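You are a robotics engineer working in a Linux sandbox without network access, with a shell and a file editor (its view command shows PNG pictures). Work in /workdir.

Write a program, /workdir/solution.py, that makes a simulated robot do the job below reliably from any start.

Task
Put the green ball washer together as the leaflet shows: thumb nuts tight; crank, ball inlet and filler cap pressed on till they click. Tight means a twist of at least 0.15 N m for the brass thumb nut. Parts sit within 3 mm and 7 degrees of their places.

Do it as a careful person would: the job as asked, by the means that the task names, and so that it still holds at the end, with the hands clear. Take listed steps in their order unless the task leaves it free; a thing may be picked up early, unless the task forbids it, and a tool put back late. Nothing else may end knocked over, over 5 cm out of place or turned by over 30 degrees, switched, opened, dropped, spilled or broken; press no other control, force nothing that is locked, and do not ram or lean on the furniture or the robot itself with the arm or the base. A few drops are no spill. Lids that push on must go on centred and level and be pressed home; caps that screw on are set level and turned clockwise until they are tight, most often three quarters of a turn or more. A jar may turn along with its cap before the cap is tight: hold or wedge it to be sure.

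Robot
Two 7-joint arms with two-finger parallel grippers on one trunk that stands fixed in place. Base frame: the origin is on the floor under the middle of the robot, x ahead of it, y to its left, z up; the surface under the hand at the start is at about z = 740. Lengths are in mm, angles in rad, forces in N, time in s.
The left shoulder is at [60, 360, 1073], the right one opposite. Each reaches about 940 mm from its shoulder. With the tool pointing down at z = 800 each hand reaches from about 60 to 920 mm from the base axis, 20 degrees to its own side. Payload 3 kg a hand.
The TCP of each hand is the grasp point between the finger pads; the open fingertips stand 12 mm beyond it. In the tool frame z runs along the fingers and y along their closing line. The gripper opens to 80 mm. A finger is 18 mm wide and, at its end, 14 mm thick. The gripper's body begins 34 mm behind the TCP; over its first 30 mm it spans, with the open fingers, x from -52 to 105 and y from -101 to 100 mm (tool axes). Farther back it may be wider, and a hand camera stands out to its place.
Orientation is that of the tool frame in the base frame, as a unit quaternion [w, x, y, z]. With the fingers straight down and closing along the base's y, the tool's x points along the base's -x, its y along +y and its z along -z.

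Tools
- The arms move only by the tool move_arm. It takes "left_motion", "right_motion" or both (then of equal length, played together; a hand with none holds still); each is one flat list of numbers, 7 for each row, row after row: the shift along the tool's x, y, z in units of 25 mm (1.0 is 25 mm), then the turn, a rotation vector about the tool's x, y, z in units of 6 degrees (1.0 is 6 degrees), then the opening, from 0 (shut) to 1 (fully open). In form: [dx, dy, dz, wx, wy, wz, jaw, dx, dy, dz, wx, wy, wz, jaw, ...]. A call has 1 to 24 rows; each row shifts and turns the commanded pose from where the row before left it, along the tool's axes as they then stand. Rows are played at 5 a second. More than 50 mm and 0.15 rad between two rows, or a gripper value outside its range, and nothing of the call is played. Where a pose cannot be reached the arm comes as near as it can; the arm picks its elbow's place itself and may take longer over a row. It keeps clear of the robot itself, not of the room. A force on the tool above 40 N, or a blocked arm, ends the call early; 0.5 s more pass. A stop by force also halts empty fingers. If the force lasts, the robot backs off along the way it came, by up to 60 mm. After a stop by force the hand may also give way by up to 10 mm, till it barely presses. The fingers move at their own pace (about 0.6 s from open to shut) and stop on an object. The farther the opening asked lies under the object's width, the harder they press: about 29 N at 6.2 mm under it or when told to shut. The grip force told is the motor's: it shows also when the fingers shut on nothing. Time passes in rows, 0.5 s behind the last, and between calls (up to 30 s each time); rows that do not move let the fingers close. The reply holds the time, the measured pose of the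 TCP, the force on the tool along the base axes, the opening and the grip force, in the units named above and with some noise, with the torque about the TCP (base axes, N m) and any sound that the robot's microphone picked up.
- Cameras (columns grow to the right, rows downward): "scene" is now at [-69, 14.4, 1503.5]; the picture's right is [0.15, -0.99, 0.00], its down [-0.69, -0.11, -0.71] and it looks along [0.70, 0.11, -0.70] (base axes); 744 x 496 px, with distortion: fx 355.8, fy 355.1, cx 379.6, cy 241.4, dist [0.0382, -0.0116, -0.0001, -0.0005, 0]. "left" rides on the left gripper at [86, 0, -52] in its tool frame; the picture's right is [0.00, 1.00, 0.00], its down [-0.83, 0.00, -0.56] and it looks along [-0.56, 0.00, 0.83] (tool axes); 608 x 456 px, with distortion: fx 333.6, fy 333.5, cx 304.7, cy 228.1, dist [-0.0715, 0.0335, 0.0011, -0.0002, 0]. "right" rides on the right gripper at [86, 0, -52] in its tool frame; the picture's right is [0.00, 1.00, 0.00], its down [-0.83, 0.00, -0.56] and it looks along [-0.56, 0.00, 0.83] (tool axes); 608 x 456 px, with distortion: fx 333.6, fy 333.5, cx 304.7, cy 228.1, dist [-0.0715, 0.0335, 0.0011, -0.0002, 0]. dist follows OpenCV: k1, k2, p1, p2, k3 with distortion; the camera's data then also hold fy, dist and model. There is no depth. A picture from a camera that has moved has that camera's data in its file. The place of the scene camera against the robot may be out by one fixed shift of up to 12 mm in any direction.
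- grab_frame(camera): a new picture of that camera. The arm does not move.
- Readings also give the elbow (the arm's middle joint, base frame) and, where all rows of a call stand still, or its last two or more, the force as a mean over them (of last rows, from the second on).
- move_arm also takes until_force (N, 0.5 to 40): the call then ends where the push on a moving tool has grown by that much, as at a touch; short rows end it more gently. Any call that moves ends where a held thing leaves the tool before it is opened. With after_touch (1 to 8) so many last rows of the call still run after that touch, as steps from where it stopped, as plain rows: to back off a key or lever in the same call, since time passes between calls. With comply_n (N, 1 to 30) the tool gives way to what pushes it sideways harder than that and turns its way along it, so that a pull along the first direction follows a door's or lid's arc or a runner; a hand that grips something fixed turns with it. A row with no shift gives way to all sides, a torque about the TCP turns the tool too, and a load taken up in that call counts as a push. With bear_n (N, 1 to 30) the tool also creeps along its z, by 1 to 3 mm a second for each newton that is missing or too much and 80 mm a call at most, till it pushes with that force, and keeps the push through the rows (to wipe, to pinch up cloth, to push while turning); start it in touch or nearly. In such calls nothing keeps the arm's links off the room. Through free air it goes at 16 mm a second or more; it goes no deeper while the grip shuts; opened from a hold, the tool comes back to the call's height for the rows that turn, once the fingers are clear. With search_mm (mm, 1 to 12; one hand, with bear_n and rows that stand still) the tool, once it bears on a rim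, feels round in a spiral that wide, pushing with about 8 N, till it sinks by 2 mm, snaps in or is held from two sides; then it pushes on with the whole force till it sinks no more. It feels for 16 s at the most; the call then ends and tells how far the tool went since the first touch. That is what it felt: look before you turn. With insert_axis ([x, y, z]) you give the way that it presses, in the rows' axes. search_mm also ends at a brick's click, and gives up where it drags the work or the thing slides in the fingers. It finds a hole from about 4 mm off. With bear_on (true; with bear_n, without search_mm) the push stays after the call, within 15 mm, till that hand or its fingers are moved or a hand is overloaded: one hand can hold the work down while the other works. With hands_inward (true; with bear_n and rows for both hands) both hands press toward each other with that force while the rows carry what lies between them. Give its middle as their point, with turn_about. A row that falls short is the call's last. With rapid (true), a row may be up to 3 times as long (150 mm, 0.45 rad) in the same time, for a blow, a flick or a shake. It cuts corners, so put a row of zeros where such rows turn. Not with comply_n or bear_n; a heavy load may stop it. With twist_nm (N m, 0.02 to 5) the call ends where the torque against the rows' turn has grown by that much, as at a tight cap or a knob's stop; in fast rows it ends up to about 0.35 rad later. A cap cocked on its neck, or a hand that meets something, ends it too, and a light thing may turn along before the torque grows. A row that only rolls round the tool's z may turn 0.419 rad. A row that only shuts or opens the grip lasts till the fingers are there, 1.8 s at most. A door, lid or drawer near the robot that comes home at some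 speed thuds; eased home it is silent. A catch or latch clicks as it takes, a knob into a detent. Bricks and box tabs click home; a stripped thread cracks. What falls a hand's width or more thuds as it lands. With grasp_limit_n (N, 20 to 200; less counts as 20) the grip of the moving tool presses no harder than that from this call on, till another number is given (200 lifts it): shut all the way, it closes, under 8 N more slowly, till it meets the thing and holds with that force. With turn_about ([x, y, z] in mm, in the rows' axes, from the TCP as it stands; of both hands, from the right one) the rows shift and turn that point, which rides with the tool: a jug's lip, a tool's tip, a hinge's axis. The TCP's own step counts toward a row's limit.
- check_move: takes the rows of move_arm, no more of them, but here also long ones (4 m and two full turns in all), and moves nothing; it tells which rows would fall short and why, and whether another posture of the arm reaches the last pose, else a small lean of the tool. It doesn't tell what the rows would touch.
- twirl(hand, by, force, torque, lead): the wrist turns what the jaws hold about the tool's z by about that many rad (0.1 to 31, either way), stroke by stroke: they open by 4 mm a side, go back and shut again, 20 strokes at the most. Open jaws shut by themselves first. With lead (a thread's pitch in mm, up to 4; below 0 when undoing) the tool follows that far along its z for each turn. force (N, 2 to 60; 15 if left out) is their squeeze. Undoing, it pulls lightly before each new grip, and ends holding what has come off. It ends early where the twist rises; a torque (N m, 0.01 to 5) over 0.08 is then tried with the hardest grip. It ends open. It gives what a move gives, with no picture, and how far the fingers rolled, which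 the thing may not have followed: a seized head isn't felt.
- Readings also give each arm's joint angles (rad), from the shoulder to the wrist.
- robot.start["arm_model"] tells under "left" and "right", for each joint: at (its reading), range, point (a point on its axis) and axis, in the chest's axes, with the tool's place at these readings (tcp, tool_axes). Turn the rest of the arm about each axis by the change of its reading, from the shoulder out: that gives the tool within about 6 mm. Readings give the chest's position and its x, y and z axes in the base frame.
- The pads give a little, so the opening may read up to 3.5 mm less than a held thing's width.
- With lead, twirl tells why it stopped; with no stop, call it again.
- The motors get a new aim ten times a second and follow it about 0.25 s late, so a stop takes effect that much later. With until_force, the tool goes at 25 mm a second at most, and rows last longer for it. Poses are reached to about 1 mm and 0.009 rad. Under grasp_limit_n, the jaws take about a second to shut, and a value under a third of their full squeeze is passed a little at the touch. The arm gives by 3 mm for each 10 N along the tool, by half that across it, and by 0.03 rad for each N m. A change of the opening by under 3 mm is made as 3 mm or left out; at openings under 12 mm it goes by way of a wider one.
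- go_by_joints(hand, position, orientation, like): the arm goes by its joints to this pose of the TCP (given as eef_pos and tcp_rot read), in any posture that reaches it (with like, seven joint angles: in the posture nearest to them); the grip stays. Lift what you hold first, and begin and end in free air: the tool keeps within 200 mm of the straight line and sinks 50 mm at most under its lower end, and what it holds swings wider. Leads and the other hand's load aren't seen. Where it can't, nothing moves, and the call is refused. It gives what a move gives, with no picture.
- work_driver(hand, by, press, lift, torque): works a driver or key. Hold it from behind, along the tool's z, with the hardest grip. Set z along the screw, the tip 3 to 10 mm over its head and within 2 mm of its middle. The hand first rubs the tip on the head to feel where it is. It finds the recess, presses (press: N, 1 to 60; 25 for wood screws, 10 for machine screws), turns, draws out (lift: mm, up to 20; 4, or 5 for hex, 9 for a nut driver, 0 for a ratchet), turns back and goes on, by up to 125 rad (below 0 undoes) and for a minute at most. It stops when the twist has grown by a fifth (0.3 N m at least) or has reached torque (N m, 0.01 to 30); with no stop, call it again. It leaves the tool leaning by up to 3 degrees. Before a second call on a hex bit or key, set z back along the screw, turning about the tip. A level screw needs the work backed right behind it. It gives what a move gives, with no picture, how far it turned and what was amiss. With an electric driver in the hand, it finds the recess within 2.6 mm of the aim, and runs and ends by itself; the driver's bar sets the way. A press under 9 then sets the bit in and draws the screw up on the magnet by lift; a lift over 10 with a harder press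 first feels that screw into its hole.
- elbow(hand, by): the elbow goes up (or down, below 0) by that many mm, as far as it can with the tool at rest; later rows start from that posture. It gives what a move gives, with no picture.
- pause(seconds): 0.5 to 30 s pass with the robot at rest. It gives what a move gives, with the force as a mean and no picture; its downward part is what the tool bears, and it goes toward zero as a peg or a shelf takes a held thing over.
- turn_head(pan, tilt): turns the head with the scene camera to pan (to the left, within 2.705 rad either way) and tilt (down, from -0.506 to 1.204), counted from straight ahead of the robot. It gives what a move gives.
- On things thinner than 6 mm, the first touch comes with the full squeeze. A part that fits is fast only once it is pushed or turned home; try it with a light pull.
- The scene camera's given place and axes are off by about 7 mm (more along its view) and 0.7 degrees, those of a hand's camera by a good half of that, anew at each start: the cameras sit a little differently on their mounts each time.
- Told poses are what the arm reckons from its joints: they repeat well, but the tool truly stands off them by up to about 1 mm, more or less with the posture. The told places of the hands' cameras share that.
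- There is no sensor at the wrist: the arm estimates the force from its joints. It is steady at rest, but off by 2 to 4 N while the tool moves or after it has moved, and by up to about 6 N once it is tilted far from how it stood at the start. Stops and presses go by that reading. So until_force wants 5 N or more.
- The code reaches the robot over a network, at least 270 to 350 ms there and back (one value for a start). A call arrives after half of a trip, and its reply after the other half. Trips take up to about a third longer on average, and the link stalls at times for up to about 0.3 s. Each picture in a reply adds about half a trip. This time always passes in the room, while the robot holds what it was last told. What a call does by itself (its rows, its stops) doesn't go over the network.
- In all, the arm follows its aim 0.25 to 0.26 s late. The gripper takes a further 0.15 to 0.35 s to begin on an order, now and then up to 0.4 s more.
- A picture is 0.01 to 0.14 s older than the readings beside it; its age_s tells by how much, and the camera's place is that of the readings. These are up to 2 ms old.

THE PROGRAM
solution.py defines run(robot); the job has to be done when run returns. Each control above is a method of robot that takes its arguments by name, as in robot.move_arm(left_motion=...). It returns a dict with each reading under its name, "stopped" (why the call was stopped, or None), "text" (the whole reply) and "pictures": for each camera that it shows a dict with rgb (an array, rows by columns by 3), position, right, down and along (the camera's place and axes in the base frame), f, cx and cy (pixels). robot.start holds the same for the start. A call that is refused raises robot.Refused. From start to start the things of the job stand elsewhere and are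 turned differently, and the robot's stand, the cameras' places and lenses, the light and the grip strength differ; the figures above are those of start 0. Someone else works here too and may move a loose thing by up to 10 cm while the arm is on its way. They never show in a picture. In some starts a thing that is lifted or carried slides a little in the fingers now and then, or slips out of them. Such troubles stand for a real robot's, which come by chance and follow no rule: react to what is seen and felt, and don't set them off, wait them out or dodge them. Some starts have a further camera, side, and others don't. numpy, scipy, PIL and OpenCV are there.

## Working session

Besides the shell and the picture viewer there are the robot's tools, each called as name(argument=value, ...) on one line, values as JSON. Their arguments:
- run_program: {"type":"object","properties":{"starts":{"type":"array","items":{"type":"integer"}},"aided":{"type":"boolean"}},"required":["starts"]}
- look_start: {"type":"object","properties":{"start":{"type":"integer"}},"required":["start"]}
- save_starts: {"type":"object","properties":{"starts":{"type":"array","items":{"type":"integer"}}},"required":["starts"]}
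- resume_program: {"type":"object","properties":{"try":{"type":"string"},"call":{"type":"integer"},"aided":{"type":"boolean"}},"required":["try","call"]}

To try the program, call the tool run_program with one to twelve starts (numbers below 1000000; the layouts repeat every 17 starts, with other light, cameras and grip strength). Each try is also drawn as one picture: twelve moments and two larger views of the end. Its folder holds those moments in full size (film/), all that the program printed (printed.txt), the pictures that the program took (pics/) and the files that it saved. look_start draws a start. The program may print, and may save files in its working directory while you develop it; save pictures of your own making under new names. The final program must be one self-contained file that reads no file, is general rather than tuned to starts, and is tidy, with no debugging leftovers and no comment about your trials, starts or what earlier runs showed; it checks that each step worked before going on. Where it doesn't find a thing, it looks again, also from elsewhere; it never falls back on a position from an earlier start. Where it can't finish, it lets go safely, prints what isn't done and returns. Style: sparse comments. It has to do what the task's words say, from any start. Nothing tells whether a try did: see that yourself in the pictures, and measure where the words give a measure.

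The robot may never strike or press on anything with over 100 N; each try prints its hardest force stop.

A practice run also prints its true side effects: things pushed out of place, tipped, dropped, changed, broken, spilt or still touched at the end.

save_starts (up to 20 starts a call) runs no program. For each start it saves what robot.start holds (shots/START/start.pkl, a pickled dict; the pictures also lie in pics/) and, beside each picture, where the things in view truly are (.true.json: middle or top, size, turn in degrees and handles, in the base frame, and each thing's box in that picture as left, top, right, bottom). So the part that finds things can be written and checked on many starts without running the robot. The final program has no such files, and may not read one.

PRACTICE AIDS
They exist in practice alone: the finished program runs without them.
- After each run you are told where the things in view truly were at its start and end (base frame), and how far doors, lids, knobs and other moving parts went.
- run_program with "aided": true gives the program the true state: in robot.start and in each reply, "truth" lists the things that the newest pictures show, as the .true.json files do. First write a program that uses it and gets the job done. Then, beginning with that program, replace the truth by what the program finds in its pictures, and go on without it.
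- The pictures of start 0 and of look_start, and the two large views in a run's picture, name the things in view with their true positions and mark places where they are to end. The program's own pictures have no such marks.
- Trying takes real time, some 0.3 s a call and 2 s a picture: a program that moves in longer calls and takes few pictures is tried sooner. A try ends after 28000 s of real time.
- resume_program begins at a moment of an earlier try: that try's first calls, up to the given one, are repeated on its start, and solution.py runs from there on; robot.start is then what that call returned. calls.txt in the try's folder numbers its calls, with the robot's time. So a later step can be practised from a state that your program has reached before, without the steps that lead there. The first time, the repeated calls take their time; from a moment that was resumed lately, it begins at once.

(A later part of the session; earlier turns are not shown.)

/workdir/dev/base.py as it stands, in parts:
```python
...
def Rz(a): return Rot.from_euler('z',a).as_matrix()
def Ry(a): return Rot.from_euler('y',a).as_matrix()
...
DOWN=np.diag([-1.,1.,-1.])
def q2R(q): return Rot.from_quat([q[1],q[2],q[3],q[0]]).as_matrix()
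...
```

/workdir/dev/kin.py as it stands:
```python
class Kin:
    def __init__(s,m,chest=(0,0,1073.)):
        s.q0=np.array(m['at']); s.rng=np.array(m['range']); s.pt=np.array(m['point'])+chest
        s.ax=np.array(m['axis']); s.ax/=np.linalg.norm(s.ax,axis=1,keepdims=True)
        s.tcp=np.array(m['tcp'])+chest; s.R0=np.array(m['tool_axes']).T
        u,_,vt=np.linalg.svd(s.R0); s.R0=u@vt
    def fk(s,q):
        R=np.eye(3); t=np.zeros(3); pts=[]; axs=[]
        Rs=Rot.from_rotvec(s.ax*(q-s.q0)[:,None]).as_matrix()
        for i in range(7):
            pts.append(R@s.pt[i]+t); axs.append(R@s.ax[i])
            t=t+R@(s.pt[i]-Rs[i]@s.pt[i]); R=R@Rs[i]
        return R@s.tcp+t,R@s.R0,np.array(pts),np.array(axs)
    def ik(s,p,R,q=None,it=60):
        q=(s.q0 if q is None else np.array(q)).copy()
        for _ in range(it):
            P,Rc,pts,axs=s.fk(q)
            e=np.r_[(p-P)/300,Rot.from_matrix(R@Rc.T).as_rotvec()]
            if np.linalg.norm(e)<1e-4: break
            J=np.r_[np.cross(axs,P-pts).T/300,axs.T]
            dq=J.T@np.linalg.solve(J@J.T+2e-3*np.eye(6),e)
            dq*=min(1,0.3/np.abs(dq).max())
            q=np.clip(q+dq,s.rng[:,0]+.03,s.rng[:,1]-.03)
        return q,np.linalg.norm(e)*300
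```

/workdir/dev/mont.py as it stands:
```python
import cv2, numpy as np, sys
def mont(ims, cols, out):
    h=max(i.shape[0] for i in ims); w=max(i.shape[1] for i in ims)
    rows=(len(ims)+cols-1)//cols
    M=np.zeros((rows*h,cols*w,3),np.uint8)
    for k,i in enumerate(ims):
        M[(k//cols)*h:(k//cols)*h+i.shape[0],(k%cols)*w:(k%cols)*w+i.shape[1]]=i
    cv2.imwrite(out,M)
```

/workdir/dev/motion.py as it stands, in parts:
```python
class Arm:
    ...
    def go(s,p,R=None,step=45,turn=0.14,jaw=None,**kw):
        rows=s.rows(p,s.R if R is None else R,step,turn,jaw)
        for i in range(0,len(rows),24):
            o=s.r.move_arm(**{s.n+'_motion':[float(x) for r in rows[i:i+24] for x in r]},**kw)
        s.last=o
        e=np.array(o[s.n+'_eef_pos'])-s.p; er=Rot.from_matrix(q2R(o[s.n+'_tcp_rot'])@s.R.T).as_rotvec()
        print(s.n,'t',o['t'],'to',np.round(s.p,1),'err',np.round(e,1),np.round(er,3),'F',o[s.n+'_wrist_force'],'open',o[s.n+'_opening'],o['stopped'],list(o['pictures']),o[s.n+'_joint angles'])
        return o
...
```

View /workdir/v/a.png

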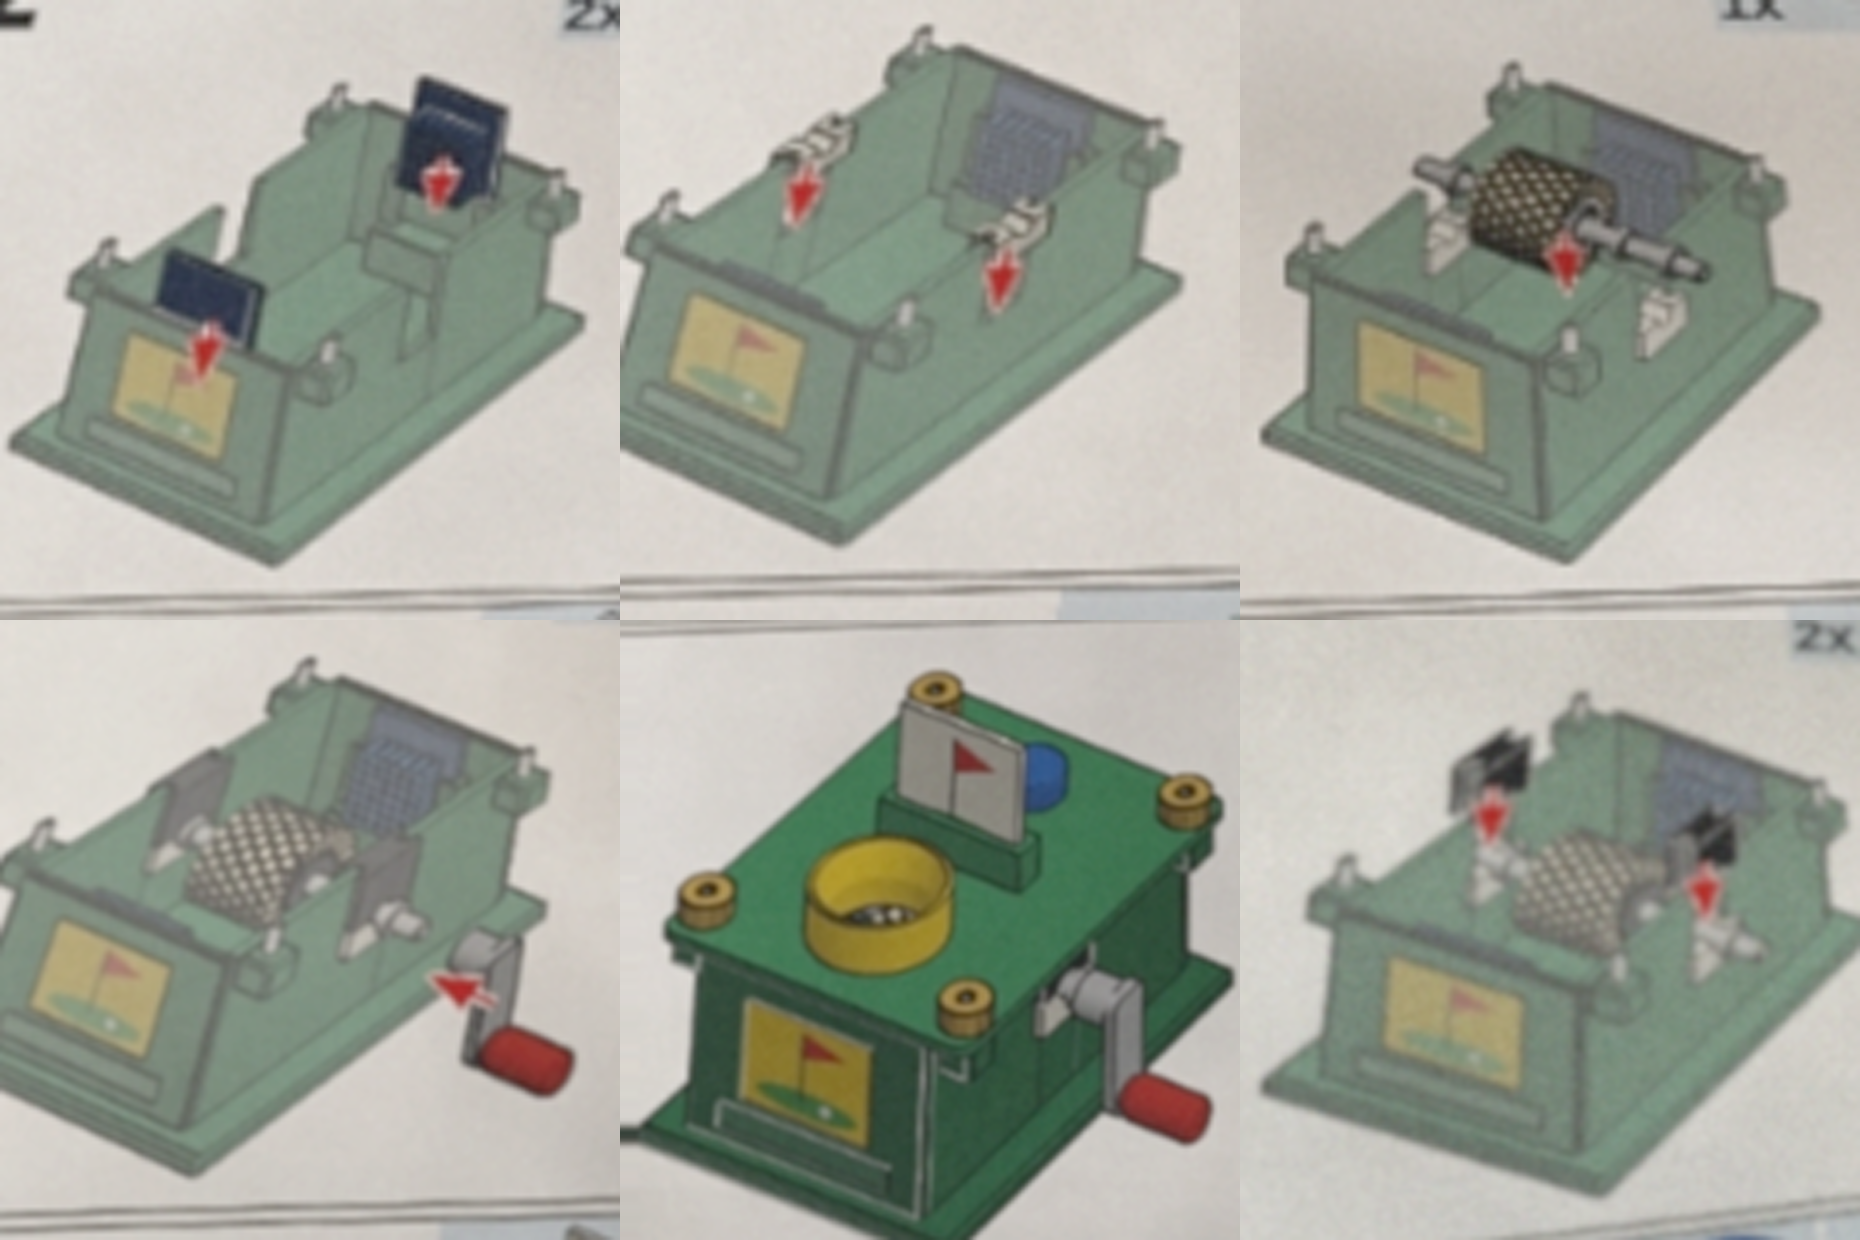

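```bash
cd /workdir; cat >> dev/motion.py <<'E'
CAMR=np.array([[0,1,0],[-.8275,0,-.5615],[-.5615,0,.8275]]).T
def viewpose(T,az,el,d):
    R=Rz(np.radians(az))@Ry(-np.radians(56-el))@DOWN
    return np.array(T,float)-(R@CAMR)[:,2]*d-R@np.array([86,0,-52.]),R
def scan(robot,A,K,views,zsafe=930):
    for T,az,el,d in views:
        p,R=viewpose(T,az,el,d)
        q=np.array(A.last[A.n+'_joint angles'])
        up0=np.r_[A.p[:2],max(A.p[2],zsafe)]; up1=np.r_[p[:2],max(p[2],zsafe)]
        ok=True; rv=Rot.from_matrix(A.R.T@R).as_rotvec()
        for f in np.linspace(0.1,1,8):
            q,e=K.ik(up0+(up1-up0)*f,A.R@Rot.from_rotvec(rv*f).as_matrix(),q); ok&=e<1
        q,e=K.ik(p,R,q); ok&=e<1
        if not ok: print('skip',T,az,el,d); continue
        rows=A.rows(up0,A.R)+A.rows(up1,R)+A.rows(p,R)
        for i in range(0,len(rows),24):
            o=robot.move_arm(**{A.n+'_motion':[float(x) for r in rows[i:i+24] for x in r]})
        A.last=o
        e=np.array(o[A.n+'_eef_pos'])-A.p
        if np.linalg.norm(e)>3 or o['stopped']:
            print('off',e,o['stopped']); A.p=A.p+e; A.R=q2R(o[A.n+'_tcp_rot'])
        robot.pause(seconds=0.5)
        robot.grab_frame(camera=A.n); print('view',T,az,el,d)
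E
cat > dev/ex1.py <<'E'
def run(robot):
    R=Arm(robot,'right'); L=Arm(robot,'left')
    KR=Kin(robot.start['arm_model']['right']); KL=Kin(robot.start['arm_model']['left'])
    L.go([450,480,1150])
    H=[715,54,810]
    scan(robot,R,KR,[(H,0,56,260),(H,0,75,230),(H,0,35,260),(H,45,56,230),(H,90,56,230),(H,90,35,230),(H,70,80,220),(H,130,60,250),(H,-40,60,240),
      ([780,54,810],10,50,170),([640,54,810],0,88,170),([640,54,810],90,75,170),([715,5,810],60,45,150)],zsafe=960)
    V=[]
    for T in ([603,-77,748],[642,-143,750],[662,-227,756],[805,-166,772]):
        V+=[(T,0,56,150),(T,90,35,160),(T,0,33,160),(T,30,85,150)]
    V+=[([642,-143,750],-80,45,170),([800,-220,772],100,25,130),([563,-158,746],0,40,130)]
    scan(robot,R,KR,V,zsafe=900)
    R.go([R.p[0],R.p[1],1000]); R.go([500,-400,1100],DOWN)
    V=[]
    for T in ([643,258,752],):
        V+=[(T,0,56,220),(T,0,80,200),(T,-90,45,200),(T,0,35,200)]
    for T in ([589,419,755],[688,404,750],[799,402,780],[805,197,770],[902,277,770]):
        V+=[(T,0,56,150),(T,-70,40,160),(T,0,30,160),(T,-30,80,150)]
    scan(robot,L,KL,V,zsafe=920)
    scan(robot,L,KL,[(H,0,56,260),(H,-45,56,230),(H,-90,45,230),(H,-130,60,250),(H,30,70,230)],zsafe=960)
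E
cat dev/base.py dev/kin.py dev/motion.py dev/ex1.py > solution.py
```

```text
(no output)
```

run_program(starts=[7], aided=true)

```text
start 7: the program ran to its end; ended at 270 s after 160 calls; force stops 2, the hardest at 91 N; side effects: none; picture: runs/006_start7/film.png
truly, at the start (base frame, mm): blue brush pad middle [846.0, 264.0, 770.0], turned -90.0 degrees; white lower bearing middle [741.0, 23.0, 748.0], turned -103.0 degrees; black upper bearing middle [722.0, -137.0, 756.0], turned -61.0 degrees; blue brush pad middle [849.0, 384.0, 770.0], turned -105.0 degrees; white lower bearing middle [781.0, -16.0, 748.0], turned -97.0 degrees; black upper bearing middle [660.0, -195.0, 756.0], turned -104.0 degrees; cream brush roller middle [796.0, -129.0, 772.0], turned 5.0 degrees; green washer lid middle [690.0, 331.0, 752.0], turned -92.0 degrees; white flag sign middle [848.0, 515.0, 780.0], turned -112.0 degrees; red-handled crank middle [607.0, 19.0, 750.0], turned 23.0 degrees; brass thumb nut middle [544.0, -106.0, 746.0], turned -64.0 degrees; brass thumb nut middle [585.0, -216.0, 746.0], turned -107.0 degrees; brass thumb nut middle [630.0, -126.0, 746.0], turned -92.0 degrees; brass thumb nut middle [655.0, -84.0, 746.0], turned -128.0 degrees; yellow ball inlet middle [613.0, 467.0, 755.0], turned -107.0 degrees; blue filler cap middle [776.0, 477.0, 750.0], turned -115.0 degrees
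truly, at the end (base frame, mm): blue brush pad middle [846.0, 264.0, 770.0], turned -90.0 degrees; white lower bearing middle [741.0, 23.0, 748.0], turned -103.0 degrees; black upper bearing middle [722.0, -137.0, 756.0], turned -61.0 degrees; blue brush pad middle [849.0, 384.0, 770.0], turned -105.0 degrees; white lower bearing middle [781.0, -16.0, 748.0], turned -97.0 degrees; black upper bearing middle [660.0, -195.0, 756.0], turned -104.0 degrees; cream brush roller middle [796.0, -129.0, 772.0], turned 5.0 degrees; green washer lid middle [690.0, 331.0, 752.0], turned -92.0 degrees; red-handled crank middle [607.0, 19.0, 750.0], turned 23.0 degrees; brass thumb nut middle [544.0, -106.0, 746.0], turned -64.0 degrees; brass thumb nut middle [585.0, -216.0, 746.0], turned -107.0 degrees; brass thumb nut middle [630.0, -126.0, 746.0], turned -92.0 degrees; brass thumb nut middle [655.0, -84.0, 746.0], turned -128.0 degrees; yellow ball inlet middle [613.0, 467.0, 755.0], turned -107.0 degrees; blue filler cap middle [776.0, 477.0, 750.0], turned -115.0 degrees; green washer tub middle [720.0, 150.0, 798.0], turned -90.0 degrees
 [715, 54, 810] 90 35 230
skip [715, 54, 810] 70 80 220
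view [715, 54, 810] 130 60 250
view [715, 54, 810] -40 60 240
view [780, 54, 810] 10 50 170
skip [640, 54, 810] 0 88 170
view [640, 54, 810] 90 75 170
view [715, 5, 810] 60 45 150
view [603, -77, 748] 0 56 150
view [603, -77, 748] 90 35 160
view [603, -77, 748] 0 33 160
view [603, -77, 748] 30 85 150
view [642, -143, 750] 0 56 150
view [642, -143, 750] 90 35 160
view [642, -143, 750] 0 33 160
view [642, -143, 750] 30 85 150
view [662, -227, 756] 0 56 150
view [662, -227, 756] 90 35 160
view [662, -227, 756] 0 33 160
view [662, -227, 756] 30 85 150
view [805, -166, 772] 0 56 150
view [805, -166, 772] 90 35 160
view [805, -166, 772] 0 33 160
skip [805, -166, 772] 30 85 150
view [642, -143, 750] -80 45 170
view [800, -220, 772] 100 25 130
view [563, -158, 746] 0 40 130
right t 148.8 to [ 560.2 -158.  1000. ] err [-0.5  0.7  1.3] [-0.002  0.002  0.002] F [-0.7, -0.6, -0.4] open 79.9 None [] [2.107, 0.244, -1.7, 2.384, 0.246, 0.548, 0.237]
right t 150.8 to [ 500. -400. 1100.] err [0.4 1.5 2.2] [-0.002 -0.004  0.008] F [0.6, 1.7, -0.4] open 79.9 None [] [2.297, 0.45, -2.461, 2.346, 0.302, 1.169, -0.344]
view [643, 258, 752] 0 56 220
view [643, 258, 752] 0 80 200
view [643, 258, 752] -90 45 200
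view [643, 258, 752] 0 35 200
view [589, 419, 755] 0 56 150
view [589, 419, 755] -70 40 160
view [589, 419, 755] 0 30 160
view [589, 419, 755] -30 80 150
view [688, 404, 750] 0 56 150
view [688, 404, 750] -70 40 160
view [688, 404, 750] 0 30 160
view [688, 404, 750] -30 80 150
view [799, 402, 780] 0 56 150
view [799, 402, 780] -70 40 160
view [799, 402, 780] 0 30 160
skip [799, 402, 780] -30 80 150
off [-0.775 -1.7   10.075] stopped in row 9 (left hand): the force on the tool passed its limit at 74 N (the readings are from after the stop); the commanded pose is now the measured one
view [805, 197, 770] 0 56 150
off [1.34207176 1.5066075  6.47300709] None
view [805, 197, 770] -70 40 160
off [-1.40359066 -0.5        -3.77969612] stopped in row 13 (left hand): the force on the tool passed its limit at 91 N (the readings are from after the stop); the commanded pose is now the measured one
view [805, 197, 770] 0 30 160
skip [805, 197, 770] -30 80 150
skip [902, 277, 770] 0 56 150
skip [902, 277, 770] -70 40 160
view [902, 277, 770] 0 30 160
skip [902, 277, 770] -30 80 150
view [715, 54, 810] 0 56 260
view [715, 54, 810] -45 56 230
view [715, 54, 810] -90 45 230
view [715, 54, 810] -130 60 250
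view [715, 54, 810] 30 70 230
```

run_program(starts=[0], aided=true)

```text
start 0: the program ran to its end; ended at 292 s after 160 calls; force stops 1, the hardest at 308 N; side effects: none; picture: runs/007_start0/film.png
truly, at the start (base frame, mm): blue brush pad middle [805.0, 197.0, 770.0], turned -88.0 degrees; white lower bearing middle [603.0, -77.0, 748.0], turned -86.0 degrees; black upper bearing middle [662.0, -227.0, 756.0], turned -66.0 degrees; blue brush pad middle [902.0, 277.0, 770.0], turned -55.0 degrees; white lower bearing middle [785.0, -58.0, 748.0], turned -89.0 degrees; black upper bearing middle [825.0, -309.0, 756.0], turned -58.0 degrees; cream brush roller middle [805.0, -166.0, 772.0], turned 13.0 degrees; green washer lid middle [643.0, 258.0, 752.0], turned -91.0 degrees; white flag sign middle [799.0, 402.0, 780.0], turned -87.0 degrees; red-handled crank middle [642.0, -143.0, 750.0], turned -14.0 degrees; brass thumb nut middle [541.0, -214.0, 746.0], turned -89.0 degrees; brass thumb nut middle [586.0, -249.0, 746.0], turned -84.0 degrees; brass thumb nut middle [563.0, -158.0, 746.0], turned -107.0 degrees; brass thumb nut middle [601.0, -208.0, 746.0], turned -95.0 degrees; yellow ball inlet middle [589.0, 419.0, 755.0], turned -69.0 degrees; blue filler cap middle [688.0, 404.0, 750.0], turned -56.0 degrees
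truly, at the end (base frame, mm): blue brush pad middle [805.0, 197.0, 770.0], turned -88.0 degrees; white lower bearing middle [603.0, -77.0, 748.0], turned -86.0 degrees; black upper bearing middle [662.0, -227.0, 756.0], turned -66.0 degrees; blue brush pad middle [902.0, 277.0, 770.0], turned -55.0 degrees; white lower bearing middle [785.0, -58.0, 748.0], turned -89.0 degrees; black upper bearing middle [825.0, -309.0, 756.0], turned -58.0 degrees; cream brush roller middle [805.0, -166.0, 772.0], turned 13.0 degrees; green washer lid middle [643.0, 258.0, 752.0], turned -91.0 degrees; red-handled crank middle [642.0, -143.0, 750.0], turned -14.0 degrees; brass thumb nut middle [541.0, -214.0, 746.0], turned -89.0 degrees; brass thumb nut middle [586.0, -249.0, 746.0], turned -84.0 degrees; brass thumb nut middle [563.0, -158.0, 746.0], turned -107.0 degrees; brass thumb nut middle [601.0, -208.0, 746.0], turned -95.0 degrees; yellow ball inlet middle [633.0, 509.0, 755.0], turned -69.0 degrees; blue filler cap middle [688.0, 404.0, 750.0], turned -56.0 degrees; green washer tub middle [720.0, 50.0, 798.0], turned -90.0 degrees
1.3] open 80.1 None [] [-0.052, -0.487, -0.208, 2.346, -0.099, 1.274, -0.209]
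view [715, 54, 810] 0 56 260
skip [715, 54, 810] 0 75 230
view [715, 54, 810] 0 35 260
view [715, 54, 810] 45 56 230
view [715, 54, 810] 90 56 230
view [715, 54, 810] 90 35 230
skip [715, 54, 810] 70 80 220
view [715, 54, 810] 130 60 250
view [715, 54, 810] -40 60 240
view [780, 54, 810] 10 50 170
skip [640, 54, 810] 0 88 170
view [640, 54, 810] 90 75 170
view [715, 5, 810] 60 45 150
view [603, -77, 748] 0 56 150
view [603, -77, 748] 90 35 160
view [603, -77, 748] 0 33 160
off [-1.5266795   0.34032808 22.1785907 ] stopped in row 12 (right hand): the force on the tool passed its limit at 308 N (the readings are from after the stop); the commanded pose is now the measured one
view [603, -77, 748] 30 85 150
view [642, -143, 750] 0 56 150
view [642, -143, 750] 90 35 160
view [642, -143, 750] 0 33 160
view [642, -143, 750] 30 85 150
view [662, -227, 756] 0 56 150
view [662, -227, 756] 90 35 160
view [662, -227, 756] 0 33 160
view [662, -227, 756] 30 85 150
view [805, -166, 772] 0 56 150
view [805, -166, 772] 90 35 160
view [805, -166, 772] 0 33 160
skip [805, -166, 772] 30 85 150
view [642, -143, 750] -80 45 170
view [800, -220, 772] 100 25 130
view [563, -158, 746] 0 40 130
right t 160.6 to [ 560.2 -158.  1000. ] err [1.1 1.3 0.9] [-0.007  0.002  0.005] F [-0.8, -1.6, 0.5] open 80.1 None [] [2.098, 0.211, -1.691, 2.379, 0.178, 0.543, 0.283]
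right t 162.7 to [ 500. -400. 1100.] err [2.7 2.4 2.9] [-0.004 -0.004  0.01 ] F [-0.8, -0.1, -1.4] open 80.1 None [] [2.279, 0.45, -2.443, 2.339, 0.304, 1.171, -0.346]
view [643, 258, 752] 0 56 220
view [643, 258, 752] 0 80 200
view [643, 258, 752] -90 45 200
view [643, 258, 752] 0 35 200
view [589, 419, 755] 0 56 150
view [589, 419, 755] -70 40 160
view [589, 419, 755] 0 30 160
view [589, 419, 755] -30 80 150
view [688, 404, 750] 0 56 150
view [688, 404, 750] -70 40 160
view [688, 404, 750] 0 30 160
view [688, 404, 750] -30 80 150
view [799, 402, 780] 0 56 150
view [799, 402, 780] -70 40 160
view [799, 402, 780] 0 30 160
skip [799, 402, 780] -30 80 150
view [805, 197, 770] 0 56 150
view [805, 197, 770] -70 40 160
view [805, 197, 770] 0 30 160
skip [805, 197, 770] -30 80 150
skip [902, 277, 770] 0 56 150
skip [902, 277, 770] -70 40 160
view [902, 277, 770] 0 30 160
skip [902, 277, 770] -30 80 150
view [715, 54, 810] 0 56 260
view [715, 54, 810] -45 56 230
view [715, 54, 810] -90 45 230
view [715, 54, 810] -130 60 250
view [715, 54, 810] 30 70 230
```

```bash
cd /workdir; ls runs/006_start7/pics | head -20; ls runs/007_start0/pics | wc -l; grep -l tub -r runs/*/ | head
```

```text
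000_left.json
000_left.png
000_right.json
000_right.png
000_scene.json
000_scene.png
005_right.json
005_right.png
008_right.json
008_right.png
012_right.json
012_right.png
016_right.json
016_right.png
019_right.json
019_right.png
023_right.json
023_right.png
027_right.json
027_right.png
110
runs/006_start7/film/00_0s.png
runs/006_start7/pics/138_left.png
runs/006_start7/pics/142_left.png
runs/006_start7/film.png
runs/007_start0/pics/184_left.png
```

```bash
cd /workdir; python3 -c "
import sys,glob; sys.path.insert(0,'dev')
from mont import *
fs=sorted(glob.glob('runs/007_start0/pics/*.png'))[3:]
def L(f):
    i=cv2.imread(f)[::-1,::-1]; i=(255*np.clip(i/200.,0,1)**0.75).astype(np.uint8); cv2.putText(i,f.split('/')[-1],(5,445),0,0.6,(0,255,255),2); return i
ims=[L(f) for f in fs]
for k in range(0,len(ims),9): mont(ims[k:k+9],3,f'v/s{k//9}.png')
print(len(ims))
"
```

```text
52
```

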